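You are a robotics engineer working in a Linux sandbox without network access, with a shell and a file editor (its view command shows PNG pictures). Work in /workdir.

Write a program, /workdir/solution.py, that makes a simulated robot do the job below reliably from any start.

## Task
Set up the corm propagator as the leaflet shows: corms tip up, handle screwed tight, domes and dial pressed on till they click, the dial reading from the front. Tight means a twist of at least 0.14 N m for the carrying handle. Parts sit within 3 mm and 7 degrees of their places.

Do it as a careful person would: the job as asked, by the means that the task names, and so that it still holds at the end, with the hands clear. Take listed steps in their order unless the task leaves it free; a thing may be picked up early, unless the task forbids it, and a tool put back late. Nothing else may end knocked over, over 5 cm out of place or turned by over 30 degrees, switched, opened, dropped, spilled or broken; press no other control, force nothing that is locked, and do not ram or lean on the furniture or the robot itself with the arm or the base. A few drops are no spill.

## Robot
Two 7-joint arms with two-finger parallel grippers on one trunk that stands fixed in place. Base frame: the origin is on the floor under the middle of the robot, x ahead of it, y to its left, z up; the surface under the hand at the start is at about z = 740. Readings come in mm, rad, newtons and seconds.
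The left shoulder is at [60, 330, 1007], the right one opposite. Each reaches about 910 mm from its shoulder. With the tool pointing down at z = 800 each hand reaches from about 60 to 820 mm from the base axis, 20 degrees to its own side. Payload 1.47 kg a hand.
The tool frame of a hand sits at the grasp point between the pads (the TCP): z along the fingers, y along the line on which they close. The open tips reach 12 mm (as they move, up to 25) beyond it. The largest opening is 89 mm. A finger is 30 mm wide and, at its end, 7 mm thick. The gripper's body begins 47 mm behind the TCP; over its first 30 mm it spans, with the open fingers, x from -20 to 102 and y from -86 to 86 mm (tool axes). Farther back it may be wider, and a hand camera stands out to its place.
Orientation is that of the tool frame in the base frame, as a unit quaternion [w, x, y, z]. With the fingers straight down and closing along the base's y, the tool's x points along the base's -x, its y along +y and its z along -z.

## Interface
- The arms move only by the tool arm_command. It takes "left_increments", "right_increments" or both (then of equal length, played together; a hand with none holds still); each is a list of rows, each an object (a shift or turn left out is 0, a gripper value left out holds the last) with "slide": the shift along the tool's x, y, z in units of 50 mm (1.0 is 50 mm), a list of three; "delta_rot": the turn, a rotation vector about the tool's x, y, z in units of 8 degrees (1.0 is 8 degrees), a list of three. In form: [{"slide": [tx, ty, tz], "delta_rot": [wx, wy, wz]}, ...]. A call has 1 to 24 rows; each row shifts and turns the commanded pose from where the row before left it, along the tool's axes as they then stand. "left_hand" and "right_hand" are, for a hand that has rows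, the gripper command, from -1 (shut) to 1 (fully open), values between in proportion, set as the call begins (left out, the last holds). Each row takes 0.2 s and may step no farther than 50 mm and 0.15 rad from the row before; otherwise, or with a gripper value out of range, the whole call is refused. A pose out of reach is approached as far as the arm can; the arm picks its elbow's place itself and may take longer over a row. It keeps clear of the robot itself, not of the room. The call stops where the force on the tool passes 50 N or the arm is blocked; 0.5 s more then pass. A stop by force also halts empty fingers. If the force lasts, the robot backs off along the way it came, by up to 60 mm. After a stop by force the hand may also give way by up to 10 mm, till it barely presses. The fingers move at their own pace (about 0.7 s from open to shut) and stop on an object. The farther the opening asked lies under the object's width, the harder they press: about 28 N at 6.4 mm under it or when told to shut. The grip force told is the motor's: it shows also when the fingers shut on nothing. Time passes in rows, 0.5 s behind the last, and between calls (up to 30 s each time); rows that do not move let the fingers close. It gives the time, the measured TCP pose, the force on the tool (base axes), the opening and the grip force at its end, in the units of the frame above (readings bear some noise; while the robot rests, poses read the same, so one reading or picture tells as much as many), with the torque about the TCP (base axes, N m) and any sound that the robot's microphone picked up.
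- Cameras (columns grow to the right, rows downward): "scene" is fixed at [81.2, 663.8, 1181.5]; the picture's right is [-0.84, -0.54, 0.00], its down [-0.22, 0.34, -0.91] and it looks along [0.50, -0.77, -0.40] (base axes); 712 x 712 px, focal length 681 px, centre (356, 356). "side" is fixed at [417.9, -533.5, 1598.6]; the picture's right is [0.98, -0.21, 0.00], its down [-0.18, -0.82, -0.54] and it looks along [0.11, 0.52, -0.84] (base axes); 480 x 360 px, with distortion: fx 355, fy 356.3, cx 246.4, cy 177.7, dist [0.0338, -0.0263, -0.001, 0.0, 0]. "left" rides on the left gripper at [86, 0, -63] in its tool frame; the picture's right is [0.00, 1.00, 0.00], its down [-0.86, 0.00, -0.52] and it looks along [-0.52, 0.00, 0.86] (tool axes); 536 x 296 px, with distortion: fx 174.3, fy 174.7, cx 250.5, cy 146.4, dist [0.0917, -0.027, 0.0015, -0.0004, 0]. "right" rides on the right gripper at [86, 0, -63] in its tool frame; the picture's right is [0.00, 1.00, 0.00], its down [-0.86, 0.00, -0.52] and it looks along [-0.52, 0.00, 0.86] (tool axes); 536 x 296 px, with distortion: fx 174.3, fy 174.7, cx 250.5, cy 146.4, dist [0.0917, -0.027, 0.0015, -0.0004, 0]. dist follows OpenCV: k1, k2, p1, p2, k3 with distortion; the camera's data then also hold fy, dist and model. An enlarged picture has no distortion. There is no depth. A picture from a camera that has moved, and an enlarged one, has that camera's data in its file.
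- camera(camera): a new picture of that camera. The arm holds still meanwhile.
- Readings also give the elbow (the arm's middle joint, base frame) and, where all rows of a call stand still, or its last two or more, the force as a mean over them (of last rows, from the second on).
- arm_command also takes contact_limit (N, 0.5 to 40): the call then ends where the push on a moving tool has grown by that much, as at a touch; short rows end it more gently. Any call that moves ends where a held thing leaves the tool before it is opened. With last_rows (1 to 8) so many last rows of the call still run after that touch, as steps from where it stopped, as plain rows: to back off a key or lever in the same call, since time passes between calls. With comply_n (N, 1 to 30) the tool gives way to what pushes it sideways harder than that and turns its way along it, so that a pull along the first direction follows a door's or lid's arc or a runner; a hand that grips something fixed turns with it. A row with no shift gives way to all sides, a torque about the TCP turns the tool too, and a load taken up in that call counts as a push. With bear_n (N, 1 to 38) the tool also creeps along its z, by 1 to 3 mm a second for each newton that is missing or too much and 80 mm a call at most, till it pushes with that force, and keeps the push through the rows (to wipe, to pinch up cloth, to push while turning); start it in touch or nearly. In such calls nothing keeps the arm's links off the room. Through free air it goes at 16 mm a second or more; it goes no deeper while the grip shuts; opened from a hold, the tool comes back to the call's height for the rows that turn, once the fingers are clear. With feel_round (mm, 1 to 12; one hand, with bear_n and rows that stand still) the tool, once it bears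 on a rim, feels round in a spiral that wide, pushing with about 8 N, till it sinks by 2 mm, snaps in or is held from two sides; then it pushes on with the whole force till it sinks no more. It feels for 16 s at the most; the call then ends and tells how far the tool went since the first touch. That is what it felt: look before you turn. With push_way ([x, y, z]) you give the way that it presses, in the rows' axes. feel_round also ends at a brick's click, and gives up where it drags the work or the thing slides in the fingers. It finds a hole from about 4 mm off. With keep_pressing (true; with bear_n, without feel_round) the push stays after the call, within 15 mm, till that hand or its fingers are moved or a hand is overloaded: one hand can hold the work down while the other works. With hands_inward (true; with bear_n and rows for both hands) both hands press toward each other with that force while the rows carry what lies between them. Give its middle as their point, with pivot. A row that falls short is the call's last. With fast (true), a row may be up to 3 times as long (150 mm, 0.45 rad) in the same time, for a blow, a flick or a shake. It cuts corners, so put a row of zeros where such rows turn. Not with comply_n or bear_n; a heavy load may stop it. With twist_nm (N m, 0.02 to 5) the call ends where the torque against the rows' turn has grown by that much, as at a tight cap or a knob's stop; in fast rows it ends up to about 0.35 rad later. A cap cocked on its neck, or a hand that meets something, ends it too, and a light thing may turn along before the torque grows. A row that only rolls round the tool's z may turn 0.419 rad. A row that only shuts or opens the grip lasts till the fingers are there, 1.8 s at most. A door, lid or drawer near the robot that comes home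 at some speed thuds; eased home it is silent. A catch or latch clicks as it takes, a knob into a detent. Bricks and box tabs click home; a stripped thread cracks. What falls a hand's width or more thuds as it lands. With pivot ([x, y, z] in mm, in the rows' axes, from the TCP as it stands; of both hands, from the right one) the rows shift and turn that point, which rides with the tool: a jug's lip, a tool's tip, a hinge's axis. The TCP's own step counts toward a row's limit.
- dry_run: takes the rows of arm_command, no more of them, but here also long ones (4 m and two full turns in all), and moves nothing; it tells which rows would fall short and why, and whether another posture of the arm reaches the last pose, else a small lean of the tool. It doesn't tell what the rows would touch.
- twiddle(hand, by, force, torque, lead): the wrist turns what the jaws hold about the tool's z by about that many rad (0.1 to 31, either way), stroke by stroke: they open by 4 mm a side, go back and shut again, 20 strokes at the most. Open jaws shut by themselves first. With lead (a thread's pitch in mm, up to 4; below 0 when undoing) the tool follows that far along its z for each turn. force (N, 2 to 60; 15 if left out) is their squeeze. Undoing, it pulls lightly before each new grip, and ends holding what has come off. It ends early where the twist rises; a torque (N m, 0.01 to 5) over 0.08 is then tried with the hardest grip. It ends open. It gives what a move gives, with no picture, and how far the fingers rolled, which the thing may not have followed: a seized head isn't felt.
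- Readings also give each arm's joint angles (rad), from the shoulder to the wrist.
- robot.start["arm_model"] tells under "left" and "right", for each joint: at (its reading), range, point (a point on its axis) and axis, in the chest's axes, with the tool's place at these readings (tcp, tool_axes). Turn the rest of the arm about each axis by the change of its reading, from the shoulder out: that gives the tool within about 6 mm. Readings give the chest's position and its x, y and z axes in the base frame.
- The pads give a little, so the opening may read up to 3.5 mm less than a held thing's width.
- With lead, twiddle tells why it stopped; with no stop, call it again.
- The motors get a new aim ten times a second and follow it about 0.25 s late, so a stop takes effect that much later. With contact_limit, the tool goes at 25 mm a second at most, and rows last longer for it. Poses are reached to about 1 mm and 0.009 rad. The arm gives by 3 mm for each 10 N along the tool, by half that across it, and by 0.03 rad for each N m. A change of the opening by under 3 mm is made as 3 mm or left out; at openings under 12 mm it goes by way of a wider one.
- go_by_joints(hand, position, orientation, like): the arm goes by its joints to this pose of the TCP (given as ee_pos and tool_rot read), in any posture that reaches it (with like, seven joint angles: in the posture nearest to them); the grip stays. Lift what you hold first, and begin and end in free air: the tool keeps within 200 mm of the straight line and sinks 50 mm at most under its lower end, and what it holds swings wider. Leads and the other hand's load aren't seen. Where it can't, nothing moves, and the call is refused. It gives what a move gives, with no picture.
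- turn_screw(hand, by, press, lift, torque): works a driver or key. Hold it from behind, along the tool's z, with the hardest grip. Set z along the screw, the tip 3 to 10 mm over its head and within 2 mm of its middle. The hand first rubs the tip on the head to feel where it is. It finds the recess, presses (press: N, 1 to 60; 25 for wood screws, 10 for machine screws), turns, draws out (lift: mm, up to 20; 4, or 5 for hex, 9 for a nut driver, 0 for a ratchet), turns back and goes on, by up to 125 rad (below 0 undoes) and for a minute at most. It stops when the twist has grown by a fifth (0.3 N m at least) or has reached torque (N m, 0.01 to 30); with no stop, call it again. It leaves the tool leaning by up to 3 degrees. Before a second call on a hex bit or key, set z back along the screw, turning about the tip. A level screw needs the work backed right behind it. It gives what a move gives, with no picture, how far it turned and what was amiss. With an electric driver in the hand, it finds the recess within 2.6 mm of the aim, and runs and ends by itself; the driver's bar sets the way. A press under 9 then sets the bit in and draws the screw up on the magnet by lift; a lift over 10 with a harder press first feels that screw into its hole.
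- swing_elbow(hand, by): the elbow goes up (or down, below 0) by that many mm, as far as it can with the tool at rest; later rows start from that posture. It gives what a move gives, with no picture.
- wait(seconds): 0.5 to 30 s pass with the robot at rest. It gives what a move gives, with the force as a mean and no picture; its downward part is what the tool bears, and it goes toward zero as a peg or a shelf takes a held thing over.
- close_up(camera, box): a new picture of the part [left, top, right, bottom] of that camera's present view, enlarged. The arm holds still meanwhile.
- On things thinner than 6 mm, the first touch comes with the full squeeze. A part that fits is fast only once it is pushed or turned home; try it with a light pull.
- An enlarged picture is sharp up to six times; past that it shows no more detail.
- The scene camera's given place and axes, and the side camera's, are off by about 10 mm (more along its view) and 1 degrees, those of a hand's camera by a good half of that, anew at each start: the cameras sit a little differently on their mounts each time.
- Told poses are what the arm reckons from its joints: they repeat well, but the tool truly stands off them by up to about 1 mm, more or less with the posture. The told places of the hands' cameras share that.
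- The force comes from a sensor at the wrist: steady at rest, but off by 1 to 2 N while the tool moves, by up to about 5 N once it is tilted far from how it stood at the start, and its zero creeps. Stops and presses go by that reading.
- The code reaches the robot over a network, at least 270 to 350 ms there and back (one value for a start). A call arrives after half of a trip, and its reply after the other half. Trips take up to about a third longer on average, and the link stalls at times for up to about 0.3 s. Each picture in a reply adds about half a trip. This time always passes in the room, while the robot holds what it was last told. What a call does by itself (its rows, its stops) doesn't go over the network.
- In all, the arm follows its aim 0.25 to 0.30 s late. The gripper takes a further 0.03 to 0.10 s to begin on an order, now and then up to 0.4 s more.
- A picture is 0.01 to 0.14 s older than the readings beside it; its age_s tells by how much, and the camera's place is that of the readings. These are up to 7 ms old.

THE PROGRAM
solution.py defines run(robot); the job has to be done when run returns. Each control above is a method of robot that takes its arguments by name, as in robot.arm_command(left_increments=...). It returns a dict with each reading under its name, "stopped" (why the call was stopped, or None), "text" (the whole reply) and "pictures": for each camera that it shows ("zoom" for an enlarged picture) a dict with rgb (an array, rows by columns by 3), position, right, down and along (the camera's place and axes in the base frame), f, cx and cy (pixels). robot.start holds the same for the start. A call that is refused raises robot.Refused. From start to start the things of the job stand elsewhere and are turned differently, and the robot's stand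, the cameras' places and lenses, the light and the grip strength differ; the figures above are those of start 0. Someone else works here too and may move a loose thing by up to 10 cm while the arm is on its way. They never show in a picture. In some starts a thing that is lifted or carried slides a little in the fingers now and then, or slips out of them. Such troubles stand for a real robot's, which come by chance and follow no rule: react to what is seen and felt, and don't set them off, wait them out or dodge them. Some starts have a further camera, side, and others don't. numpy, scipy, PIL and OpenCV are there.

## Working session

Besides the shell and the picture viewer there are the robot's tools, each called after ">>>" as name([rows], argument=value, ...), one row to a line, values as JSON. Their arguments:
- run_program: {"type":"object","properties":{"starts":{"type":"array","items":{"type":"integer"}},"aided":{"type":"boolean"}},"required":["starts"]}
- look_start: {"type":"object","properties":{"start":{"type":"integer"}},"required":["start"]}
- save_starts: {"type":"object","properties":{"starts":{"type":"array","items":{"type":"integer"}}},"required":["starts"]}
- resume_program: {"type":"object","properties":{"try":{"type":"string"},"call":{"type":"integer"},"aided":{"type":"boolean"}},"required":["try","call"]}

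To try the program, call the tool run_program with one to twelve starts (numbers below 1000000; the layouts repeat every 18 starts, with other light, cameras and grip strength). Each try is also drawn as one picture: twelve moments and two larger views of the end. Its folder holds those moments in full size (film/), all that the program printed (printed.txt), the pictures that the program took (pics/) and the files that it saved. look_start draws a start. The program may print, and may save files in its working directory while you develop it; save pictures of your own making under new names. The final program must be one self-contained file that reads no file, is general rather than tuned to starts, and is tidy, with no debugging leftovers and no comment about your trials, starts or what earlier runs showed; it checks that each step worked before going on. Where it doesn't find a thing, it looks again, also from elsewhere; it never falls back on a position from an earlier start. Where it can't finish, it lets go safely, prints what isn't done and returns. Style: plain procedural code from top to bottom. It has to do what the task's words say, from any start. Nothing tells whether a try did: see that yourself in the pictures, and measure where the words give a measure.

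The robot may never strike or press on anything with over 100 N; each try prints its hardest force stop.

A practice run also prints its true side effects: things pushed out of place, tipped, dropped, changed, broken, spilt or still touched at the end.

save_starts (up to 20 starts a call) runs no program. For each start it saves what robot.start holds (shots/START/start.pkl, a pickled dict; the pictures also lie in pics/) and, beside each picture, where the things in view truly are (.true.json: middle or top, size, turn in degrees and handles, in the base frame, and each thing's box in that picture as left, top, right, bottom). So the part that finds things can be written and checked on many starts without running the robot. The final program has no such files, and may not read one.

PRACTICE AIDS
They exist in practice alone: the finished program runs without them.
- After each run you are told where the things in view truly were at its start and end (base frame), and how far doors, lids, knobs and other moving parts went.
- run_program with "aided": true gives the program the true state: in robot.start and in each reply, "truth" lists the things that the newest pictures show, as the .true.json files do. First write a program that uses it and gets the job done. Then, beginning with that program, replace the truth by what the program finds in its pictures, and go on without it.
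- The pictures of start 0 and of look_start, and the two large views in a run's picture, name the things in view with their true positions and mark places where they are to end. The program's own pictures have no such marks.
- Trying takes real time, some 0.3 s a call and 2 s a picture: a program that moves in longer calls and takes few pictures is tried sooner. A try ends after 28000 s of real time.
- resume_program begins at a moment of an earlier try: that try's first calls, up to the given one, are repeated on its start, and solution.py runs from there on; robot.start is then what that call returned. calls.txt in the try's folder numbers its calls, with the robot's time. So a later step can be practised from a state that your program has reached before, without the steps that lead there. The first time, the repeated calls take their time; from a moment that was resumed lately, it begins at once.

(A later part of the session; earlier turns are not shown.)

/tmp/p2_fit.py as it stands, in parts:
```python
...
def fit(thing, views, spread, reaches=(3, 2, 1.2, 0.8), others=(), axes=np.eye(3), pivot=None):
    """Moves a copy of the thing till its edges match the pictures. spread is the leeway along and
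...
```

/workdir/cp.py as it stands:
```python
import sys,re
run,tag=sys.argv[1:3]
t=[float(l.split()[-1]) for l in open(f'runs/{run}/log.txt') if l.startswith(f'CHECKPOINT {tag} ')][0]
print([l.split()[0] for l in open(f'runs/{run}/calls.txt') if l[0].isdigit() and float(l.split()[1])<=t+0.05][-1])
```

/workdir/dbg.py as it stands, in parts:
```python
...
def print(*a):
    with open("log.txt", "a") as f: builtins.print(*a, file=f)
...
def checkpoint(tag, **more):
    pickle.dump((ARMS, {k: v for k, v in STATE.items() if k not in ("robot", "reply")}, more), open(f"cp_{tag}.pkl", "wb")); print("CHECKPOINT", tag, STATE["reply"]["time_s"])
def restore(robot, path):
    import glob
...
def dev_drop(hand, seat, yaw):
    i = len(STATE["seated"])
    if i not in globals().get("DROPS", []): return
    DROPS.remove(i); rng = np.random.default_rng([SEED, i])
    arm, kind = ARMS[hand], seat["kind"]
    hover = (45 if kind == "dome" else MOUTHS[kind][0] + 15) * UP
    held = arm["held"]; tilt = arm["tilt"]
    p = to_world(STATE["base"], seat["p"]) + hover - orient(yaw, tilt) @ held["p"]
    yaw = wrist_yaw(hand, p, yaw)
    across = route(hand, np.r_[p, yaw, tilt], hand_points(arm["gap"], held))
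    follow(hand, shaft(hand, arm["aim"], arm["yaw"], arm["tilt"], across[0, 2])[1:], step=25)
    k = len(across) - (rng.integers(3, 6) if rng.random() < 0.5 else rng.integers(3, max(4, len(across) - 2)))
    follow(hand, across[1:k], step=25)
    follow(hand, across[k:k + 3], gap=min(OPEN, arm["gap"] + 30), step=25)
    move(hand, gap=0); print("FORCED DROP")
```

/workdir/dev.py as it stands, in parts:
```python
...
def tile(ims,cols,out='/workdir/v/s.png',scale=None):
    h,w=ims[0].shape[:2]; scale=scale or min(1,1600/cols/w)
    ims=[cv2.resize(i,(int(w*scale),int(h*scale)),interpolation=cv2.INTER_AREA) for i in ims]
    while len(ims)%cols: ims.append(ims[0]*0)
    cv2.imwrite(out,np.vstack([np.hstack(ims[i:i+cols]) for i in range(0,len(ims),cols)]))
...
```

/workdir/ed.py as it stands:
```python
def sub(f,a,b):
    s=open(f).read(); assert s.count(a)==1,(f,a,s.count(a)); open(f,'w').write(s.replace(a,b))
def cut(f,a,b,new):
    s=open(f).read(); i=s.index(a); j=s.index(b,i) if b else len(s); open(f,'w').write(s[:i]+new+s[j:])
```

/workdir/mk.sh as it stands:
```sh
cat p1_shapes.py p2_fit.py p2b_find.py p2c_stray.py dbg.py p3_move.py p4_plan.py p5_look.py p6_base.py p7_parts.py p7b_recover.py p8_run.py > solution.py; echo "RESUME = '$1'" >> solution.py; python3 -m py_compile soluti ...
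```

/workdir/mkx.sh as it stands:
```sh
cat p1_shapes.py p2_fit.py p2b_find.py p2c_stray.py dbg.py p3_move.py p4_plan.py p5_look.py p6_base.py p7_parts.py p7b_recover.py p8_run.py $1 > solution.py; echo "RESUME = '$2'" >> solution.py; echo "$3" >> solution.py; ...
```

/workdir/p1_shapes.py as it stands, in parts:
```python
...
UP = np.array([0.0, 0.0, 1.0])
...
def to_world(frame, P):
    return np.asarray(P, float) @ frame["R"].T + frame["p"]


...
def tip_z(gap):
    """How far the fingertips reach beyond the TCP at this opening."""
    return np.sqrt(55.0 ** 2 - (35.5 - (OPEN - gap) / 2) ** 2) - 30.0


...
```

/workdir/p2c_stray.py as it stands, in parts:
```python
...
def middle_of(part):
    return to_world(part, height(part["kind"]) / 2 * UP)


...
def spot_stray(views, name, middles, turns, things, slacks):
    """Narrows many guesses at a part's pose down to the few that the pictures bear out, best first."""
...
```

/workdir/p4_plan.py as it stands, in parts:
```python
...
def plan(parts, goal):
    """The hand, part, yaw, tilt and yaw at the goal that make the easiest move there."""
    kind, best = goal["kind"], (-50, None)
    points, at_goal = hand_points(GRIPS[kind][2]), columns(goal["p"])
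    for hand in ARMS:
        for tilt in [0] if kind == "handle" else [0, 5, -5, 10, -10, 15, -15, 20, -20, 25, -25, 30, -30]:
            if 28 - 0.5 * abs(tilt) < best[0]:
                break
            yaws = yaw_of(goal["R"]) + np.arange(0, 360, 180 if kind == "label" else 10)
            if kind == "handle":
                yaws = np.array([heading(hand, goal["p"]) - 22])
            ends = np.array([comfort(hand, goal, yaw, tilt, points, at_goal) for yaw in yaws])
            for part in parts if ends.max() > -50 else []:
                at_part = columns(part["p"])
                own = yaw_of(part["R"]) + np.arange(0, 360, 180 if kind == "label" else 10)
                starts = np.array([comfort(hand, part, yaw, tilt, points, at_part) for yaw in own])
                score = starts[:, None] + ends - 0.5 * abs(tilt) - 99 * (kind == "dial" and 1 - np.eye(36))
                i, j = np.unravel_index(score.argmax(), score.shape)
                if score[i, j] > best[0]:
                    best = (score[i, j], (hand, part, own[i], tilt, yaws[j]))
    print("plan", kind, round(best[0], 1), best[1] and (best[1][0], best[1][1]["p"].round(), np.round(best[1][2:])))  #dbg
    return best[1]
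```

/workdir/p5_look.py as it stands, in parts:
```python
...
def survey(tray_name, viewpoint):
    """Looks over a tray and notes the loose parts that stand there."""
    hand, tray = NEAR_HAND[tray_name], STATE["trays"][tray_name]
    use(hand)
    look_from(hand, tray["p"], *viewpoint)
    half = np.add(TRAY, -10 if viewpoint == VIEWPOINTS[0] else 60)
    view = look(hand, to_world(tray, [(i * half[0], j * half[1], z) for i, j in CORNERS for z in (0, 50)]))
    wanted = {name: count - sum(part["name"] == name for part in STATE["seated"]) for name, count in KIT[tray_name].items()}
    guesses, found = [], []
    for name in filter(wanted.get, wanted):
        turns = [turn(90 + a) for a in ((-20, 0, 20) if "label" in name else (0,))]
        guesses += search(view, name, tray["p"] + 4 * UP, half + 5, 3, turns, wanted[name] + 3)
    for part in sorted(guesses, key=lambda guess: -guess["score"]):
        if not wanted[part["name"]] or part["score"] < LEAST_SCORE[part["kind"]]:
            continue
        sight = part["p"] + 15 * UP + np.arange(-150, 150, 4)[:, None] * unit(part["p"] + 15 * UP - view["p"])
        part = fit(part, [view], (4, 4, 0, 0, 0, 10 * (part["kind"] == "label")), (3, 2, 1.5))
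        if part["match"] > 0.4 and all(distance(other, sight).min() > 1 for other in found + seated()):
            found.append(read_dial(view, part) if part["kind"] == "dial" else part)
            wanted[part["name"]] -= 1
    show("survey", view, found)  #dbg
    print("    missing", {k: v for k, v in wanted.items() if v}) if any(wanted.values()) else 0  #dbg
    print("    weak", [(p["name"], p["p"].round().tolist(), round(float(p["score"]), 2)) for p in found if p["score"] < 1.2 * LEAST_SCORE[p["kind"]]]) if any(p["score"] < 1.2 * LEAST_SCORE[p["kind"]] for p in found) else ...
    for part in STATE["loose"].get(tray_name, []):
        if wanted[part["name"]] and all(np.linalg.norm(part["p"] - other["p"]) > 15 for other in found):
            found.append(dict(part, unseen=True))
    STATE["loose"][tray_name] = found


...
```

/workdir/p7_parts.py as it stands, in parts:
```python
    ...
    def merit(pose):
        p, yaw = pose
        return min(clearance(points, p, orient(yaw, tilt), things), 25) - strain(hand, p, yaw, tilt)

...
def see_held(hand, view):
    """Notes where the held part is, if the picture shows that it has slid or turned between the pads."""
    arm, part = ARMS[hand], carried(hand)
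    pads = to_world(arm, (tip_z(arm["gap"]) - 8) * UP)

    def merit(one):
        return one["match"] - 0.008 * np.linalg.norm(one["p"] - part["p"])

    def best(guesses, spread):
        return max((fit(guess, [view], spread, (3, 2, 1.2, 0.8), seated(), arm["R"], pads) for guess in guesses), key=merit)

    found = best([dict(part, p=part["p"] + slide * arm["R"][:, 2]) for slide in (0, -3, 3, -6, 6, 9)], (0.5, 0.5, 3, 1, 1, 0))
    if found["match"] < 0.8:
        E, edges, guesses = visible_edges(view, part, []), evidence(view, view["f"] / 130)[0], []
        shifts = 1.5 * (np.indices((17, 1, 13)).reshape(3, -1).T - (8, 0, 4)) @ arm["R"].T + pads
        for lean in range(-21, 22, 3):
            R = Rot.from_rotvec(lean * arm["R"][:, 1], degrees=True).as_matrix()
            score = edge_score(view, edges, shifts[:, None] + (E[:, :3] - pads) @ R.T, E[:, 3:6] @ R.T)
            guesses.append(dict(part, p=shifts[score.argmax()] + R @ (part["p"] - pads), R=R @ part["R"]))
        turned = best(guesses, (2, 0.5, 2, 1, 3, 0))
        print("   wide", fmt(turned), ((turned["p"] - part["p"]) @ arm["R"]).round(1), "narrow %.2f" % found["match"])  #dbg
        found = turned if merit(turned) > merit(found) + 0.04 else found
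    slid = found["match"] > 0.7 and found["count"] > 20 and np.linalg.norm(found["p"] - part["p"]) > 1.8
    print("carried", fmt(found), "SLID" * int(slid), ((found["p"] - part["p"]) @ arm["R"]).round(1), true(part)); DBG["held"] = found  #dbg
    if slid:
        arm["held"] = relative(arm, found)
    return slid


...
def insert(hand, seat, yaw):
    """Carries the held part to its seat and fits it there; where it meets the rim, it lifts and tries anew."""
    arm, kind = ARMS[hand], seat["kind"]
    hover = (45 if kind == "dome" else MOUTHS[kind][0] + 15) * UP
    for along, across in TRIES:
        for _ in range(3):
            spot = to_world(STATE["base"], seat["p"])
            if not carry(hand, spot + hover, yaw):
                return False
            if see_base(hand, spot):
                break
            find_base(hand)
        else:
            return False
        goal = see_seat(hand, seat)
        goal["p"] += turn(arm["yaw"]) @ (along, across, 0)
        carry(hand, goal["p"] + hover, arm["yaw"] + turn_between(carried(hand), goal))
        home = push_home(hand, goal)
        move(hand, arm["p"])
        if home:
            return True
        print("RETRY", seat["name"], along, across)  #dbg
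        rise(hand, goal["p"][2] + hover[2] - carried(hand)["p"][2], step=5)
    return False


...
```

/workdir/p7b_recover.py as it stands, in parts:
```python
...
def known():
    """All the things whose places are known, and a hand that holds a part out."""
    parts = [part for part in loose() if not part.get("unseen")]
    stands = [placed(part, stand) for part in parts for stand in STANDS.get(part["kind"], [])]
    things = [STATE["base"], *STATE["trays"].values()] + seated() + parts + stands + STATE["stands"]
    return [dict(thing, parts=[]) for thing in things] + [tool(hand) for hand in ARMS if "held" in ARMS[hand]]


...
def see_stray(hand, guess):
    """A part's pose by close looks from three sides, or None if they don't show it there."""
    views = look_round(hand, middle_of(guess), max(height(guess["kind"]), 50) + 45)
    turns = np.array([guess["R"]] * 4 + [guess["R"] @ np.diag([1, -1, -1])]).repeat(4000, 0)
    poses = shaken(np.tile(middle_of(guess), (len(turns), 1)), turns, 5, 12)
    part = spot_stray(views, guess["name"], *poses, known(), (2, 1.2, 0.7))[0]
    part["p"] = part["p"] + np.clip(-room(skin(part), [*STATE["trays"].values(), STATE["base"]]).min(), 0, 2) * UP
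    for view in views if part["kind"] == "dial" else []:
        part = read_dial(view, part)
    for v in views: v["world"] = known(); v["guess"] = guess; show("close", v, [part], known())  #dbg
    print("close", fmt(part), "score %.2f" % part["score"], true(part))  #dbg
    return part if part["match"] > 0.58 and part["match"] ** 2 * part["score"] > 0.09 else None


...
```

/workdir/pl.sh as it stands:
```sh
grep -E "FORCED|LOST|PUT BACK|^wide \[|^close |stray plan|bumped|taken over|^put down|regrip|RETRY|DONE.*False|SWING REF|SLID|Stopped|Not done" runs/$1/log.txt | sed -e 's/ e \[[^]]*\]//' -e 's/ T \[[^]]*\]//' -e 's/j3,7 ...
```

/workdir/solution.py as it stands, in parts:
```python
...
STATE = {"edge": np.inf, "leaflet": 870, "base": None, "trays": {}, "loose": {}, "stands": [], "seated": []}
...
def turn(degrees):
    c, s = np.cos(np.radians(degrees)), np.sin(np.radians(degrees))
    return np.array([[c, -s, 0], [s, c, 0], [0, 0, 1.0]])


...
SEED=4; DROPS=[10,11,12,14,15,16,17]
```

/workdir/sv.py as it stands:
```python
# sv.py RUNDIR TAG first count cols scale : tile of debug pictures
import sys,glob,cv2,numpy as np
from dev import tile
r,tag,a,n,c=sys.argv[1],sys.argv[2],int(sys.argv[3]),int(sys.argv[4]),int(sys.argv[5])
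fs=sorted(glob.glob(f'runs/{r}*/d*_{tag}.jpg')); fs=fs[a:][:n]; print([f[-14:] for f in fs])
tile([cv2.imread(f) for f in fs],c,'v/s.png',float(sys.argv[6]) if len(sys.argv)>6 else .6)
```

View /workdir/v/s.png

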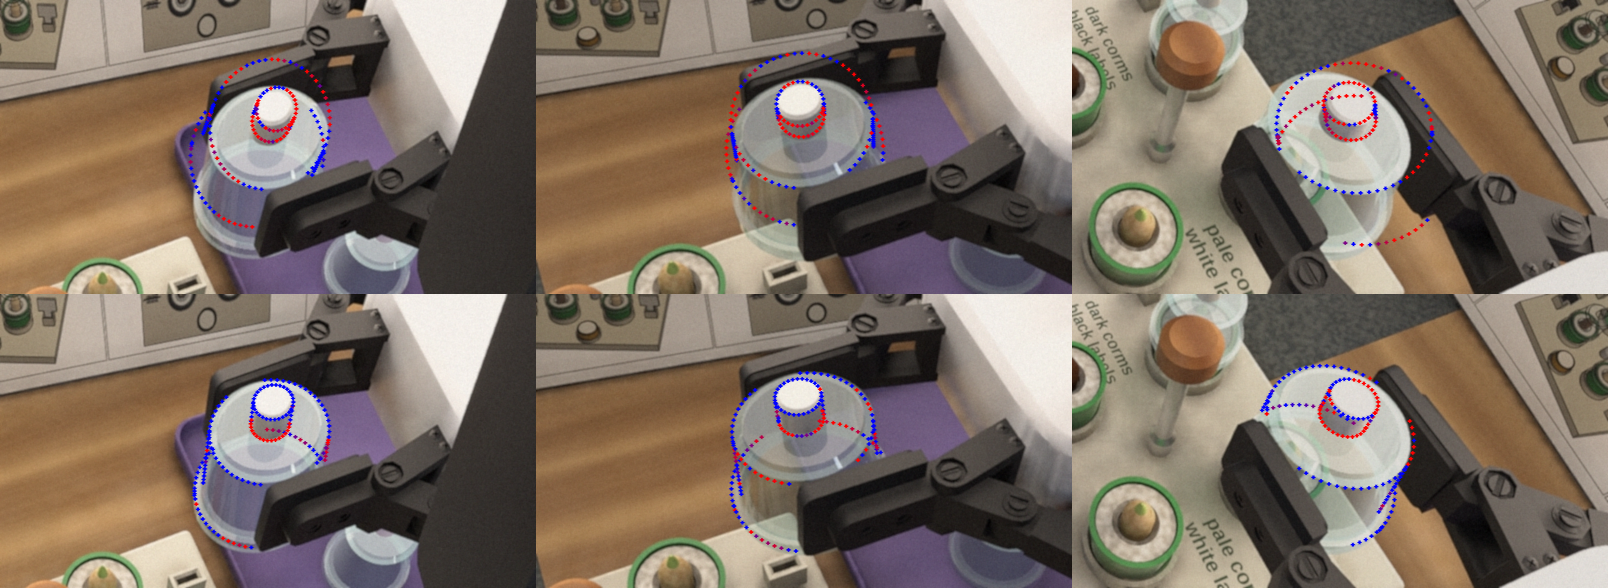

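```bash
cd /workdir; python3 - <<'E'
from ed import *
sub('p7b_recover.py','''    part = spot_stray(views, guess["name"], *poses, known(), (2, 1.2, 0.7))[0]
''','''    part = spot_stray(views, guess["name"], *poses, known(), (2, 1.2, 0.7))[0]
    spread = (3, 3, 3, 4, 4, 4 * (guess["kind"] == "label"))
    direct = fit(dict(part, p=guess["p"], R=guess["R"]), views, spread, (5, 3, 2, 1.2, 0.8), known(), guess["R"], middle_of(guess))
    part = direct if direct["match"] > part["match"] + 0.03 else part
''')
E
awk '/taken over 1490/{f=1} f{print; n++} n>45{exit}' runs/039_start38/log.txt | grep -E "wide|carried|lower|RETRY" | sed -e 's/ e \[.*//' | cut -c1-150; python3 - <<'E'
from dev import *
ims=[cv2.imread(glob.glob(f'runs/039_start38/d{n:03d}_*.jpg')[0]) for n in (64,66,72)]
tile(ims,3,'v/s.png',0.66)
E
```

```text
   wide dome [594.65, -45.1, 831.24] yaw 170.26 lean 4.36 match 0.57/171 [ 2.3 -1.6  0. ] narrow 0.58
carried dome [596.91, -45.59, 830.43] yaw 170.35 lean 1.42 match 0.58/174  [ 0.  -1.7  0.8] TRUE-EST [-1.0, 90.0, -45.3] yaw -15.0 tilt 0
   lower [ 0.5 -0.5  9.9] 1519.2 [597.1, -44.8, 865.1]
   lower [ 1.  -0.7  9.7] 1521.3 [597.3, -44.7, 864.9]
RETRY dome 0 0
   wide dome [586.15, -43.71, 829.18] yaw 170.01 lean 13.33 match 0.70/180 [ 8.8 -1.5  1.7] narrow 0.61
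carried dome [594.39, -44.01, 830.56] yaw 170.35 lean 1.11 match 0.61/168  [ 0.7 -0.4  0.3] TRUE-EST [0.7, 90.0, -44.9] yaw -15.0 tilt 0
   lower [ 0.1 -0.2  9.9] 1540.1 [597.2, -45.2, 865.1]
   lower [ 0.7 -0.7  9.9] 1542.0 [597.8, -45.7, 865.1]
RETRY dome 0 0
   wide dome [587.23, -43.25, 828.78] yaw 170.03 lean 13.45 match 0.69/177 [ 8.9 -0.7  2. ] narrow 0.59
carried dome [594.95, -44.23, 831.51] yaw 170.34 lean 1.57 match 0.59/163  [ 1.1 -0.4 -0.7] TRUE-EST [-0.2, 90.0, -44.8] yaw -15.0 tilt 0
   lower [ 0.5 -0.4  9.9] 1562.2 [599.2, -45.3, 865.1]
   lower [ 0.7 -0.1  9.9] 1564.2 [599.2, -44.8, 865.1]
RETRY dome 1.2 0
   wide dome [586.87, -43.39, 829.07] yaw 170.34 lean 13.41 match 0.69/176 [ 9.2 -0.4  1.6] narrow 0.61
carried dome [586.87, -43.39, 829.07] yaw 170.34 lean 13.41 match 0.69/176  [ 9.2 -0.4  1.6] TRUE-EST [-0.0, 90.7, -44.7] yaw -15.0 tilt 0
   lower [-0.4 -0.6  9.6] 1582.5 [595.6, -45.3, 864.8]
   lower [ 0.  -0.6  9.7] 1584.6 [596.0, -45.5, 864.9]
RETRY dome -1.2 0
   wide dome [584.96, -44.68, 831.13] yaw 169.94 lean 13.21 match 0.81/177 [10.3 -1.6 -0.6] narrow 0.61
carried dome [584.96, -44.68, 831.13] yaw 169.94 lean 13.21 match 0.81/177 SLID [10.3 -1.6 -0.6] TRUE-EST [0.6, 90.8, -44.6] yaw -15.0 tilt 0
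   lower [0.5 0.6 2.3] 1606.0 [592.6, -40.7, 857.6]
   lower [ 1.6 -0.   2. ] 1608.3 [593.1, -41.1, 857.2]
   lower [ 3.8 -2.4  0.3] 1612.2 [594.1, -43.5, 855.4]
```

View /workdir/v/s.png

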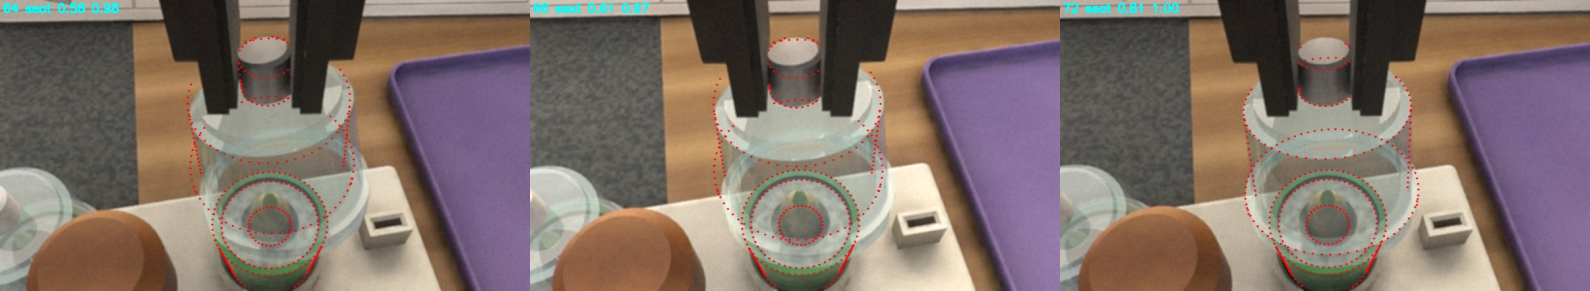

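```bash
cd /workdir; python3 - <<'E'
from ed import *
sub('p7_parts.py','''    pads = to_world(arm, (tip_z(arm["gap"]) - 8) * UP)
''','''    pads, trust = to_world(arm, (tip_z(arm["gap"]) - 8) * UP), part.get("trust", 1)
''')
sub('p7_parts.py','''one["match"] - 0.008 * np.linalg''','''one["match"] - 0.008 * trust * np.linalg''')
sub('p7_parts.py','''best(guesses, (2, 0.5, 2, 1, 3, 0))''','''best(guesses, (2, 0.5, 2, 2, 3, 0))''')
sub('p7_parts.py','''merit(found) + 0.04 else''','''merit(found) + 0.04 * trust else''')
sub('p7_parts.py','''slid = found["match"] > 0.7 and''','''slid = found["match"] > 0.6 + 0.1 * trust and''')
sub('p7_parts.py','''        print("RETRY", seat''','''        arm["held"]["trust"] = 0.3
        print("RETRY", seat''')
E
python3 cp.py 039_start38 14; ls runs/039_start38/*.pkl | grep cp_
```

```text
896
runs/039_start38/cp_10.pkl
runs/039_start38/cp_11.pkl
runs/039_start38/cp_12.pkl
runs/039_start38/cp_13.pkl
runs/039_start38/cp_14.pkl
```

```bash
cd /workdir; sh mkx.sh x0.py 039_start38/cp_14.pkl "SEED=4; DROPS=[14,15,16,17]"
```

```text
(no output)
```

>>> resume_program(try="039_start38", call=896, aided=true)

```text
start 38: the program ran to its end; ended at 3173 s after 579 calls; force stops 0; side effects: none; picture: runs/040_start38/film.png
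truly, at the start (base frame, mm): propagator base middle [602.0, 18.0, 756.0], turned -92.0 degrees; green cup middle [561.0, 369.0, 762.0], turned -93.0 degrees; dark corm middle [471.0, 407.0, 761.0], turned -93.0 degrees; black corm label middle [460.0, -185.0, 769.0], turned -90.0 degrees; green cup middle [574.0, 245.0, 762.0], turned 79.0 degrees; pale corm middle [468.0, 355.0, 761.0], turned -93.0 degrees; white corm label middle [503.0, -185.0, 769.0], turned -90.0 degrees; green cup middle [644.0, 365.0, 762.0], turned -93.0 degrees; dark corm middle [463.0, 251.0, 761.0], turned -93.0 degrees; black corm label middle [460.0, -250.0, 769.0], turned -90.0 degrees; green cup middle [648.0, 224.0, 762.0], turned 101.0 degrees; pale corm middle [466.0, 303.0, 761.0], turned -93.0 degrees; white corm label middle [503.0, -250.0, 769.0], turned -90.0 degrees; clear dome middle [577.0, -215.0, 770.0], turned -90.0 degrees; clear dome middle [577.0, -305.0, 770.0], turned -90.0 degrees; clear dome middle [660.0, -215.0, 770.0], turned -90.0 degrees
truly, at the end (base frame, mm): propagator base middle [541.0, 1.0, 756.0], turned -89.0 degrees; green cup middle [599.0, -43.0, 774.0], turned 0.0 degrees; dark corm middle [597.0, 47.0, 798.0], turned 60.0 degrees; black corm label middle [510.0, 99.0, 781.0], turned -89.0 degrees; green cup middle [516.0, -45.0, 774.0], turned 113.0 degrees; pale corm middle [516.0, -45.0, 798.0], turned -100.0 degrees; white corm label middle [515.0, -100.0, 781.0], turned -89.0 degrees; green cup middle [597.0, 47.0, 774.0], turned 111.0 degrees; dark corm middle [513.0, 45.0, 798.0], turned -33.0 degrees; black corm label middle [595.0, 102.0, 781.0], turned 92.0 degrees; green cup middle [513.0, 45.0, 774.0], turned 172.0 degrees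; pale corm middle [599.0, -42.0, 798.0], turned -8.0 degrees; white corm label middle [600.0, -98.0, 781.0], turned -89.0 degrees; clear dome middle [513.0, 45.0, 812.0], turned -43.0 degrees; clear dome middle [516.0, -45.0, 812.0], turned -58.0 degrees; clear dome middle [597.0, 47.0, 812.0], turned -14.0 degrees
```

```bash
cd /workdir; sh pl.sh 040_start38 170 40
```

```text
LOST black label [639. -32. 838.]
wide [([632, -132, 751.0], 85, 0.18, 0.64)
close label [657.84, -133.28, 750.29] lean 91.21 match 0.61/376 score 0.12 TRUE-EST [-12.9, 58.4, 7.2] tilt 90
close label [649.91, -135.52, 742.8] lean 71.54 match 0.61/374 score 0.07 TRUE-EST [-53.6, 59.3, 6.3] tilt 90
wide [([531, -122, 762.0], 77, 0.24, 0.63)
close label [552.36, -131.48, 752.7] lean 85.16 match 0.40/360 score 0.15 TRUE-EST [-24.7, -56.8, 14.2] tilt 0
close label [469.9, -132.4, 746.87] lean 80.14 match 0.44/384 score 0.12 TRUE-EST [8.6, -54.7, 17.8] tilt 0
wide [([614, -82, 768.0], 93, 0.24, 0.68)
close label [593.16, -76.05, 760.79] lean 89.14 match 0.85/242 score 0.33 TRUE-EST [1.8, -0.4, -4.2] tilt 90
stray plan width: 50.1, way: any, yaw: 271.1, tilt: 0, hand: right, merit: -0.5, room: 0.8}
put down [ 622. -306.  786.] 315 0.0 24.52527374527855
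wide [([614, -299, 745.0], 81, 0.89, 0.86)
close label [597.86, -315.86, 747.25] lean 92.00 match 0.91/265 score 0.89 TRUE-EST [0.6, -0.9, -1.4] tilt 90
stray plan width: 12.1, way: side, yaw: 225.3, tilt: 2, slant: -90, hand: right, merit: 11.6, room: 2.4}
close label [536.05, -80.52, 936.29] lean 5.46 match 0.66/255 score 0.23 TRUE-EST [-0.2, 1.4, 2.8] tilt 1
stray plan {way: top, yaw: 178, tilt: -7.5, slant: -10, width: 2.9, hand: left, merit: 19.4, room: 9.1}
   taken over 2310.7 [537.8, -77.1, 996.8] F [1, -0.2, 0.1] gap 2.9 24.4 
carried label [596.45, 101.76, 792.08] lean 0.79 match 0.86/23 SLID [ 0.6  0.2 -4.7] TRUE-EST [-0.2, -0, 2.7] tilt 2
LOST white label [ 597. -104.  804.]
wide [([578, -142, 754.0], 112, 0.45, 0.89)
close label [579.92, -117.91, 763.4] lean 110.68 match 0.93/403 score 0.93 TRUE-EST [0.3, -0.7, -0.6] tilt 110
stray plan width: 12, way: side, yaw: -93.1, tilt: -20.7, slant: 90, hand: right, merit: 7.6, room: 0.4}
close label [541.83, -75.56, 937.79] lean 0.50 match 0.97/266 score 0.23 TRUE-EST [-0.6, -0.3, 1.2] tilt 0
stray plan {way: top, yaw: 179.5, tilt: -5.4, slant: -5, width: 2.9, hand: left, merit: 20.3, room: 10.0}
   taken over 2565.8 [541.1, -75.9, 996.9] F [0.5, -0.3, 1.1] gap 2.9 24.7 
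carried label [600.06, -97.51, 788.27] lean 1.28 match 0.91/32 SLID [-0.7  0.1 -2.5] TRUE-EST [-0.3, 1.5, 1.2] tilt 1
LOST black label [490.  66. 837.]
wide [([479, 67, 775.0], 83, 0.25, 0.75)
close label [483.51, 91.06, 773.61] lean 89.61 match 0.77/382 score 0.29 TRUE-EST [0.5, 0.4, -1.8] tilt 90
stray plan width: 3.9, way: side, yaw: -101.6, tilt: 10.4, slant: 100, hand: right, merit: 10.1, room: 3.0}
close label [542.49, -78.99, 936.48] lean 10.38 match 0.84/317 score 0.46 TRUE-EST [-1.1, 0.5, 0.9] tilt 10
stray plan {way: top, yaw: 449.8, tilt: -10.3, slant: 0, width: 2.9, hand: left, merit: 20.7, room: 8.5}
   taken over 2797.3 [541.8, -68.8, 994.0] F [0.3, 0.1, 0.4] gap 2.9 24.6 
LOST white label [ 516. -107.  787.]
wide [([476, -174, 754.0], 91, 0.34, 0.85)
close label [484.59, -197.92, 755.18] lean 90.10 match 0.96/394 score 0.64 TRUE-EST [0.1, -0.9, -0.1] tilt 90
stray plan width: 50, way: any, yaw: 378, tilt: 0, hand: left, merit: -0.1, room: 0.9}
put down [546. 368. 790.] 45 -0.0 24.594715826620842
wide [([545, 369, 746.0], 87, 0.37, 0.84)
close label [568.02, 350.02, 745.68] lean 90.04 match 0.82/274 score 0.86 TRUE-EST [-0.1, -0.3, -0.7] tilt 90
```

```bash
cd /workdir; python3 - <<'E'
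from ed import *
sub('dbg.py','''print("CHECKPOINT", tag, STATE["reply"]["time_s"])''','''print("CHECKPOINT", tag, STATE["reply"]["time_s"])
    if tag == str(globals().get("STOP")): raise RuntimeError("dev stop")''')
sub('dbg.py','''default_rng([SEED, i])''','''default_rng([SEED, i, int(STATE["leaflet"])])''')
sub('p5_look.py','''turns = [turn(90 + a) for a in''','''turns = [turn(a - 90) for a in''')
sub('p4_plan.py','''score = starts[:, None] + ends - 0.5 * abs(tilt) - 99 * (kind == "dial" and 1 - np.eye(36))''','''turned = {"dial": 99, "label": 6}.get(kind, 0) * (1 - np.eye(len(own), len(yaws)))
                score = starts[:, None] + ends - 0.5 * abs(tilt) - turned''')
E
sh mkx.sh x0.py "" "SEED=1; DROPS=[0,1,2,3,4,5]; STOP=6"; tail -2 solution.py
```

```text
RESUME = ''
SEED=1; DROPS=[0,1,2,3,4,5]; STOP=6
```

>>> run_program(starts=[40,42,43,45], aided=true)

```text
start 40: the program ran to its end; ended at 1493 s after 637 calls; force stops 0; side effects: none; picture: runs/041_start40/film.png
truly, at the start (base frame, mm): propagator base middle [740.0, -29.0, 756.0], turned -90.0 degrees; green cup middle [674.0, 311.0, 762.0], turned -87.0 degrees; dark corm middle [581.0, 338.0, 761.0], turned -87.0 degrees; black corm label middle [560.0, -235.0, 769.0], turned -90.0 degrees; green cup middle [679.0, 221.0, 762.0], turned -87.0 degrees; pale corm middle [584.0, 286.0, 761.0], turned -87.0 degrees; white corm label middle [603.0, -235.0, 769.0], turned -90.0 degrees; green cup middle [757.0, 315.0, 762.0], turned -87.0 degrees; dark corm middle [590.0, 183.0, 761.0], turned -87.0 degrees; black corm label middle [560.0, -300.0, 769.0], turned -90.0 degrees; green cup middle [762.0, 226.0, 762.0], turned -87.0 degrees; pale corm middle [587.0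, 235.0, 761.0], turned -87.0 degrees; white corm label middle [603.0, -300.0, 769.0], turned -90.0 degrees; clear dome middle [677.0, -265.0, 770.0], turned -90.0 degrees; clear dome middle [677.0, -355.0, 770.0], turned -90.0 degrees; clear dome middle [760.0, -265.0, 770.0], turned -90.0 degrees
truly, at the end (base frame, mm): propagator base middle [601.0, -5.0, 756.0], turned -91.0 degrees; green cup middle [674.0, 311.0, 762.0], turned -87.0 degrees; dark corm middle [581.0, 338.0, 761.0], turned -87.0 degrees; black corm label middle [561.0, -230.0, 769.0], turned -91.0 degrees; green cup middle [679.0, 221.0, 762.0], turned -87.0 degrees; pale corm middle [584.0, 286.0, 761.0], turned -87.0 degrees; white corm label middle [604.0, -230.0, 769.0], turned -91.0 degrees; green cup middle [757.0, 315.0, 762.0], turned -87.0 degrees; dark corm middle [590.0, 183.0, 761.0], turned -87.0 degrees; black corm label middle [560.0, -295.0, 769.0], turned -91.0 degrees; green cup middle [762.0, 226.0, 762.0], turned -87.0 degrees; pale corm middle [587.0, 235.0, 761.0], turned -87.0 degrees; white corm label middle [603.0, -295.0, 769.0], turned -91.0 degrees; clear dome middle [699.0, -290.0, 770.0], turned -101.0 degrees; clear dome middle [677.0, -353.0, 770.0], turned -91.0 degrees; clear dome middle [760.0, -262.0, 770.0], turned -91.0 degrees

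start 42: the program ran to its end; ended at 1287 s after 555 calls; force stops 0; side effects: none; picture: runs/041_start42/film.png
truly, at the start (base frame, mm): propagator base middle [586.0, -14.0, 756.0], turned -75.0 degrees; green cup middle [577.0, 315.0, 762.0], turned -90.0 degrees; dark corm middle [485.0, 348.0, 761.0], turned -90.0 degrees; black corm label middle [460.0, -235.0, 769.0], turned -90.0 degrees; green cup middle [577.0, 225.0, 762.0], turned -90.0 degrees; pale corm middle [485.0, 296.0, 761.0], turned -90.0 degrees; white corm label middle [503.0, -235.0, 769.0], turned -90.0 degrees; green cup middle [660.0, 315.0, 762.0], turned -90.0 degrees; dark corm middle [485.0, 192.0, 761.0], turned -90.0 degrees; black corm label middle [460.0, -300.0, 769.0], turned -90.0 degrees; green cup middle [647.0, 190.0, 762.0], turned -112.0 degrees; pale corm middle [485.0, 244.0, 761.0], turned -90.0 degrees; white corm label middle [503.0, -300.0, 769.0], turned -90.0 degrees; clear dome middle [577.0, -265.0, 770.0], turned -90.0 degrees; clear dome middle [577.0, -355.0, 770.0], turned -90.0 degrees; clear dome middle [667.0, -245.0, 770.0], turned -131.0 degrees
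truly, at the end (base frame, mm): propagator base middle [539.0, -2.0, 756.0], turned -91.0 degrees; green cup middle [511.0, -46.0, 774.0], turned 38.0 degrees; dark corm middle [485.0, 348.0, 761.0], turned -90.0 degrees; black corm label middle [460.0, -235.0, 769.0], turned -90.0 degrees; green cup middle [598.0, 42.0, 774.0], turned -140.0 degrees; pale corm middle [485.0, 296.0, 761.0], turned -90.0 degrees; white corm label middle [503.0, -235.0, 769.0], turned -90.0 degrees; green cup middle [596.0, -48.0, 774.0], turned 163.0 degrees; dark corm middle [485.0, 192.0, 761.0], turned -90.0 degrees; black corm label middle [460.0, -300.0, 769.0], turned -90.0 degrees; green cup middle [513.0, 44.0, 774.0], turned -109.0 degrees; pale corm middle [485.0, 244.0, 761.0], turned -90.0 degrees; white corm label middle [503.0, -300.0, 769.0], turned -90.0 degrees; clear dome middle [577.0, -265.0, 770.0], turned -90.0 degrees; clear dome middle [577.0, -355.0, 770.0], turned -90.0 degrees; clear dome middle [667.0, -245.0, 770.0], turned -131.0 degrees

start 43: the program ran to its end; ended at 812 s after 333 calls; force stops 0; side effects: none; picture: runs/041_start43/film.png
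truly, at the start (base frame, mm): propagator base middle [555.0, 87.0, 756.0], turned -93.0 degrees; green cup middle [522.0, 402.0, 762.0], turned -89.0 degrees; dark corm middle [430.0, 434.0, 761.0], turned -89.0 degrees; black corm label middle [410.0, -135.0, 769.0], turned -90.0 degrees; green cup middle [523.0, 312.0, 762.0], turned -89.0 degrees; pale corm middle [430.0, 382.0, 761.0], turned -89.0 degrees; white corm label middle [453.0, -135.0, 769.0], turned -90.0 degrees; green cup middle [605.0, 403.0, 762.0], turned -89.0 degrees; dark corm middle [431.0, 278.0, 761.0], turned -89.0 degrees; black corm label middle [410.0, -200.0, 769.0], turned -90.0 degrees; green cup middle [630.0, 319.0, 762.0], turned -34.0 degrees; pale corm middle [431.0, 330.0, 761.0], turned -89.0 degrees; white corm label middle [453.0, -200.0, 769.0], turned -90.0 degrees; clear dome middle [527.0, -165.0, 770.0], turned -90.0 degrees; clear dome middle [527.0, -255.0, 770.0], turned -90.0 degrees; clear dome middle [610.0, -165.0, 770.0], turned -90.0 degrees
truly, at the end (base frame, mm): propagator base middle [530.0, 51.0, 756.0], turned -91.0 degrees; green cup middle [522.0, 402.0, 762.0], turned -89.0 degrees; dark corm middle [430.0, 434.0, 761.0], turned -89.0 degrees; black corm label middle [410.0, -135.0, 769.0], turned -90.0 degrees; green cup middle [523.0, 312.0, 762.0], turned -89.0 degrees; pale corm middle [430.0, 382.0, 761.0], turned -89.0 degrees; white corm label middle [453.0, -135.0, 769.0], turned -90.0 degrees; green cup middle [605.0, 403.0, 762.0], turned -89.0 degrees; dark corm middle [431.0, 278.0, 761.0], turned -89.0 degrees; black corm label middle [410.0, -200.0, 769.0], turned -90.0 degrees; green cup middle [630.0, 319.0, 762.0], turned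 -34.0 degrees; pale corm middle [431.0, 330.0, 761.0], turned -89.0 degrees; white corm label middle [453.0, -200.0, 769.0], turned -90.0 degrees; clear dome middle [527.0, -165.0, 770.0], turned -90.0 degrees; clear dome middle [527.0, -255.0, 770.0], turned -90.0 degrees; clear dome middle [610.0, -165.0, 770.0], turned -90.0 degrees

start 45: the program ran to its end; ended at 1255 s after 535 calls; force stops 0; side effects: none; picture: runs/041_start45/film.png
truly, at the start (base frame, mm): propagator base middle [607.0, 27.0, 756.0], turned -76.0 degrees; green cup middle [558.0, 356.0, 762.0], turned -89.0 degrees; dark corm middle [466.0, 388.0, 761.0], turned -89.0 degrees; black corm label middle [460.0, -185.0, 769.0], turned -90.0 degrees; green cup middle [579.0, 234.0, 762.0], turned 3.0 degrees; pale corm middle [467.0, 336.0, 761.0], turned -89.0 degrees; white corm label middle [503.0, -185.0, 769.0], turned -90.0 degrees; green cup middle [641.0, 357.0, 762.0], turned -89.0 degrees; dark corm middle [468.0, 232.0, 761.0], turned -89.0 degrees; black corm label middle [460.0, -250.0, 769.0], turned -90.0 degrees; green cup middle [658.0, 237.0, 762.0], turned -40.0 degrees; pale corm middle [467.0, 284.0, 761.0], turned -89.0 degrees; white corm label middle [503.0, -250.0, 769.0], turned -90.0 degrees; clear dome middle [577.0, -215.0, 770.0], turned -90.0 degrees; clear dome middle [577.0, -305.0, 770.0], turned -90.0 degrees; clear dome middle [660.0, -215.0, 770.0], turned -90.0 degrees
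truly, at the end (base frame, mm): propagator base middle [541.0, 2.0, 756.0], turned -90.0 degrees; green cup middle [598.0, -42.0, 774.0], turned 57.0 degrees; dark corm middle [466.0, 388.0, 761.0], turned -89.0 degrees; black corm label middle [460.0, -185.0, 769.0], turned -90.0 degrees; green cup middle [514.0, 46.0, 774.0], turned -3.0 degrees; pale corm middle [467.0, 336.0, 761.0], turned -89.0 degrees; white corm label middle [503.0, -185.0, 769.0], turned -90.0 degrees; green cup middle [598.0, 47.0, 774.0], turned -24.0 degrees; dark corm middle [468.0, 232.0, 761.0], turned -89.0 degrees; black corm label middle [460.0, -250.0, 769.0], turned -90.0 degrees; green cup middle [514.0, -43.0, 774.0], turned 35.0 degrees; pale corm middle [467.0, 284.0, 761.0], turned -89.0 degrees; white corm label middle [503.0, -250.0, 769.0], turned -90.0 degrees; clear dome middle [577.0, -215.0, 770.0], turned -90.0 degrees; clear dome middle [577.0, -305.0, 770.0], turned -90.0 degrees; clear dome middle [660.0, -215.0, 770.0], turned -90.0 degrees
```

```bash
cd /workdir; for s in 40 43; do echo == $s; sh pl.sh 041_start$s 150 34; done
```

```text
== 40
LOST handle [646. -78. 783.]
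wide [([649, -189, 760.0], 90, 0.64, 0.9)
close handle [651.23, -131.39, 759.65] lean 89.90 match 0.88/592 score 0.81 
stray plan width: 9.5, way: side, yaw: -92.2, tilt: -9.9, slant: 80, spare: 5.5, hand: right, merit: 9.3, room: 2.6}
close handle [600.58, -86.95, 873.08] lean 0.56 match 0.94/518 score 0.47 
stray plan width: 27.8, way: any, yaw: 368.9, tilt: 20, spare: 5.5, hand: left, merit: 3.4, room: 8.4}
close handle [600.83, -87.03, 872.66] lean 0.55 match 0.97/517 score 0.56 
stray plan width: 27.7, way: any, yaw: 373.7, tilt: 20, spare: 5.5, hand: left, merit: 3.3, room: 7.6}
close handle [600.36, -86.7, 873.13] lean 0.50 match 0.95/520 score 0.51 
stray plan width: 29, way: any, yaw: 103.6, tilt: -20, spare: 5.5, hand: left, merit: 3.2, room: 22.4}
put down [ 603. -353.  800.] 225 0.0 12.018747233314707
wide [([602, -328, 755.0], 86, 0.57, 0.86)
close handle [645.5, -290.41, 751.5] lean 85.58 match 0.86/585 score 0.52 
stray plan width: 9.5, way: side, yaw: -139.7, tilt: -0.6, slant: 85, spare: 5.5, hand: right, merit: 9.1, room: 1.3}
   bumped 4.5 439.5 [591.8, -335.5, 778.2] F [0.2, -0.3, 0.3] gap 18.0 0.1 
close handle [601.49, -82.34, 873.39] lean 0.47 match 0.95/541 score 0.38 
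stray plan width: 27.8, way: any, yaw: -9.6, tilt: 20, spare: 5.5, hand: left, merit: 3.2, room: 16.7}
close handle [601.21, -82.5, 873.72] lean 0.47 match 0.93/540 score 0.47 
stray plan width: 27.7, way: any, yaw: 101.8, tilt: -20, spare: 5.5, hand: left, merit: 3.3, room: 21.3}
close handle [602, -82.69, 873.68] lean 0.46 match 0.93/540 score 0.38 
stray plan width: 27.7, way: any, yaw: 109, tilt: -20, spare: 5.5, hand: left, merit: 3.2, room: 21.1}
put down [ 603. -353.  799.] 225 0.0 11.1900560543643
wide [([603, -329, 756.0], 86, 0.5, 0.79)
close handle [646.11, -291.86, 751.41] lean 85.60 match 0.85/588 score 0.58 
stray plan width: 9.4, way: side, yaw: -140.5, tilt: 4.4, slant: 90, spare: 5.5, hand: right, merit: 9, room: 1.0}
   bumped 4.2 625.8 [593.5, -335.4, 777.8] F [-0.2, -0.5, 0.3] gap 18.4 0.1 
close handle [600.79, -83.09, 875.56] lean 0.25 match 0.90/539 score 0.47 
stray plan width: 27.7, way: any, yaw: 372.5, tilt: 20, spare: 5.5, hand: left, merit: 3.3, room: 14.4}
close handle [600.84, -82.91, 875.59] lean 0.29 match 0.93/539 score 0.48 
stray plan width: 29, way: any, yaw: 341.1, tilt: 20, spare: 5.5, hand: left, merit: 3.2, room: 19.5}
close handle [601.05, -82.9, 875.11] lean 0.23 match 0.92/538 score 0.56 
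stray plan width: 29, way: any, yaw: 495.5, tilt: -20, spare: 5.5, hand: left, merit: 3.2, room: 20.7}
put down [ 573. -383.  793.] 225 0.0 4.910840212746336
wide [([580, -373, 763.0], 95, 0.54, 0.85)
== 43
LOST handle [541.  14. 781.]
wide [([536, -43, 814.0], 0, 0.58, 0.94)
close handle [537.65, -46.29, 756.14] lean 1.91 match 0.84/578 score 0.52 
stray plan {way: top, yaw: 324, tilt: 1.7, slant: 0, width: 29.6, hand: right, merit: 22.4, room: 78.3}
carried handle [540.42, 51.45, 782.41] lean 1.66 match 0.94/173 SLID [ 3.1  0.5 -0.3] 
   regrip 266.0 [544.6, 51.4, 878.7] F [0.1, -1.6, 0.5] gap 29.1 27.9 
LOST dial [468.  17. 779.]
wide [([436, -21, 764.0], 176, 0.18, 0.77)
close dial [437.47, -20.3, 772.86] lean 177.68 match 0.89/243 score 0.11 
close dial [632.89, -50.72, 772.59] lean 127.65 match 0.30/281 score 0.09 
wide [([469, -72, 761.0], 118, 0.17, 0.56)
close dial [471.17, -84.74, 757.56] lean 88.26 match 0.49/286 score 0.12 
close dial [512.34, -85.36, 760.22] lean 85.93 match 0.51/294 score 0.09 
wide [([664, -155, 761.0], 119, 0.19, 0.62)
close dial [676.33, -155.73, 760.91] lean 123.40 match 0.34/306 score 0.08 
close dial [674.34, -225.83, 762.9] lean 123.03 match 0.38/305 score 0.08 
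wide [([588, 475, 766.0], 65, 0.12, 0.54)
close dial [588.19, 492.41, 765.95] lean 114.71 match 0.38/306 score 0.14 
close dial [623.45, 494.92, 762.8] lean 116.02 match 0.38/310 score 0.15 
Stopped: a dial has gone astray and wasnt found
Not done: dial, cup, cup, cup, cup, pale corm, dark corm, pale corm, dark corm, dome, dome, dome, dome, black label, white label, black label, white l
```

```bash
cd /workdir; python3 sv.py 041_start43 close 3 3 3 0.5; for s in 42 45; do echo == $s; sh pl.sh 041_start$s 130 44 | grep -v "^wide"; done
```

```text
['d035_close.jpg', 'd036_close.jpg', 'd037_close.jpg']
== 42
LOST handle [ 541. -166.  783.]
close handle [530.22, -214.13, 745.1] lean 0.14 match 0.92/570 score 0.60 
stray plan {way: top, yaw: 315.9, tilt: 0.1, slant: 0, width: 29.6, hand: right, merit: 22.6, room: 44.7}
LOST dial [472. -58. 780.]
close dial [477.79, -110.25, 757.01] lean 1.03 match 0.96/385 score 1.02 
stray plan {way: top, yaw: 1.7, tilt: -4, slant: -5, width: 33.6, hand: right, merit: 22.2, room: 10.9}
LOST cup [620.  87. 792.]
close cup [628.13, 146.75, 754.79] lean 40.74 match 0.91/545 score 1.12 TRUE-EST [0.1, -1, -0.4] tilt 38
stray plan {way: top, yaw: -86.4, tilt: -35.7, slant: 5, width: 46.1, hand: right, merit: 19.5, room: 6.0}
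carried cup [593.53, -47.44, 781.63] lean 3.26 match 0.99/166 SLID [-1.5  1.4  0.1] TRUE-EST [-0.6, -0.3, 0.4] tilt 3
LOST cup [596.  55. 784.]
close cup [590.45, 66.87, 766.73] lean 8.96 match 0.94/619 score 1.05 TRUE-EST [0.1, -0.6, 0.5] tilt 9
stray plan {way: top, yaw: 100.6, tilt: -4, slant: 5, width: 46.1, hand: left, merit: 21.4, room: 22.5}
LOST cup [496.  -9. 821.]
close cup [386.36, 57.98, 775.6] lean 179.75 match 0.81/471 score 0.85 TRUE-EST [-0.3, -0.1, 0.4] tilt 180
stray plan width: 41.9, way: any, yaw: 349.3, tilt: 0, hand: left, merit: 4.9, room: 28.4}
put down [563. 344. 798.] 90 -62.0 24.115857520022164
close cup [567.09, 353.91, 763.55] lean 84.03 match 0.96/496 score 1.17 TRUE-EST [-0.2, -0, -0.4] tilt 84
stray plan width: 42.6, way: side, yaw: 90.3, tilt: -6, slant: -90, hand: left, merit: 13.2, room: 13.6}
close cup [538.17, 86.64, 941.16] lean 0.21 match 0.99/560 score 0.67 TRUE-EST [1.8, -0.7, -1.2] tilt 0
stray plan {way: top, yaw: 241.4, tilt: -9.9, slant: -10, width: 46.1, hand: right, merit: 20.9, room: 6.9}
   taken over 1088.7 [537.5, 86.6, 988.0] F [0.1, 0.6, 0.6] gap 46.5 26.8 
carried cup [512.97, -45.79, 779.68] lean 0.60 match 0.99/197 SLID [-0.3  0.1  2. ] TRUE-EST [0.1, -0.1, -1.7] tilt 0
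LOST cup [537.  71. 784.]
close cup [572.17, 111.1, 755.45] lean 0.65 match 0.82/528 score 0.89 TRUE-EST [0, -1.1, 0.5] tilt 0
stray plan {way: top, yaw: 336.1, tilt: 5.6, slant: 5, width: 46.1, hand: right, merit: 22, room: 13.4}
Stopped: dev stop
Not done: pale corm, dark corm, pale corm, dark corm, dome, dome, dome, dome, black label, white label, black label, white label
== 45
LOST handle [556.   0. 782.]
close handle [558.44, -54.08, 756.32] lean 0.17 match 0.88/596 score 0.57 
stray plan {way: top, yaw: 0.3, tilt: 0.1, slant: 0, width: 29.6, hand: left, merit: 22.8, room: 81.3}
LOST dial [473. -36. 778.]
close dial [478.08, -64.32, 755.55] lean 0.50 match 0.98/320 score 0.89 
stray plan {way: top, yaw: 373.8, tilt: -4.8, slant: -5, width: 33.6, hand: left, merit: 21.4, room: 3.6}
LOST cup [645.  96. 791.]
close cup [617.17, 155.49, 739.8] lean 0.10 match 0.94/626 score 1.03 TRUE-EST [-0.2, -0.5, 0.2] tilt 0
stray plan {way: top, yaw: 4.9, tilt: 4.9, slant: 5, width: 46.1, hand: left, merit: 22, room: 6.1}
LOST cup [592.  71. 783.]
close cup [565.01, 103.86, 774.78] lean 83.78 match 0.97/498 score 1.00 TRUE-EST [-0.1, -0.8, 0.3] tilt 84
stray plan width: 42.7, way: side, yaw: 0.2, tilt: -1.2, slant: -85, hand: right, merit: 12.8, room: 6.8}
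close cup [540.18, -86.34, 940.0] lean 0.60 match 0.92/566 score 0.70 TRUE-EST [0.7, -0.5, 0.0] tilt 0
stray plan {way: top, yaw: 99.3, tilt: -9.5, slant: -10, width: 46.1, hand: left, merit: 20.8, room: 4.7}
   taken over 909.8 [540.6, -85.7, 987.7] F [-0.3, 0.1, 0.6] gap 46.8 27.9 
LOST cup [497.  -0. 819.]
close cup [456.38, 81.42, 755.38] lean 0.05 match 0.98/581 score 1.10 TRUE-EST [-0.4, -0.4, 0.6] tilt 0
stray plan {way: top, yaw: 369.6, tilt: 5, slant: 5, width: 46.1, hand: left, merit: 22.1, room: 18.2}
LOST cup [519.  65. 786.]
close cup [550.39, 143.36, 739.77] lean 0.06 match 0.97/565 score 0.98 TRUE-EST [0.6, -0.4, 0.2] tilt 0
stray plan {way: top, yaw: 5.9, tilt: 5.1, slant: 5, width: 46.1, hand: right, merit: 21.9, room: 9.1}
Stopped: dev stop
Not done: pale corm, dark corm, pale corm, dark corm, dome, dome, dome, dome, black label, white label, black label, white label
```

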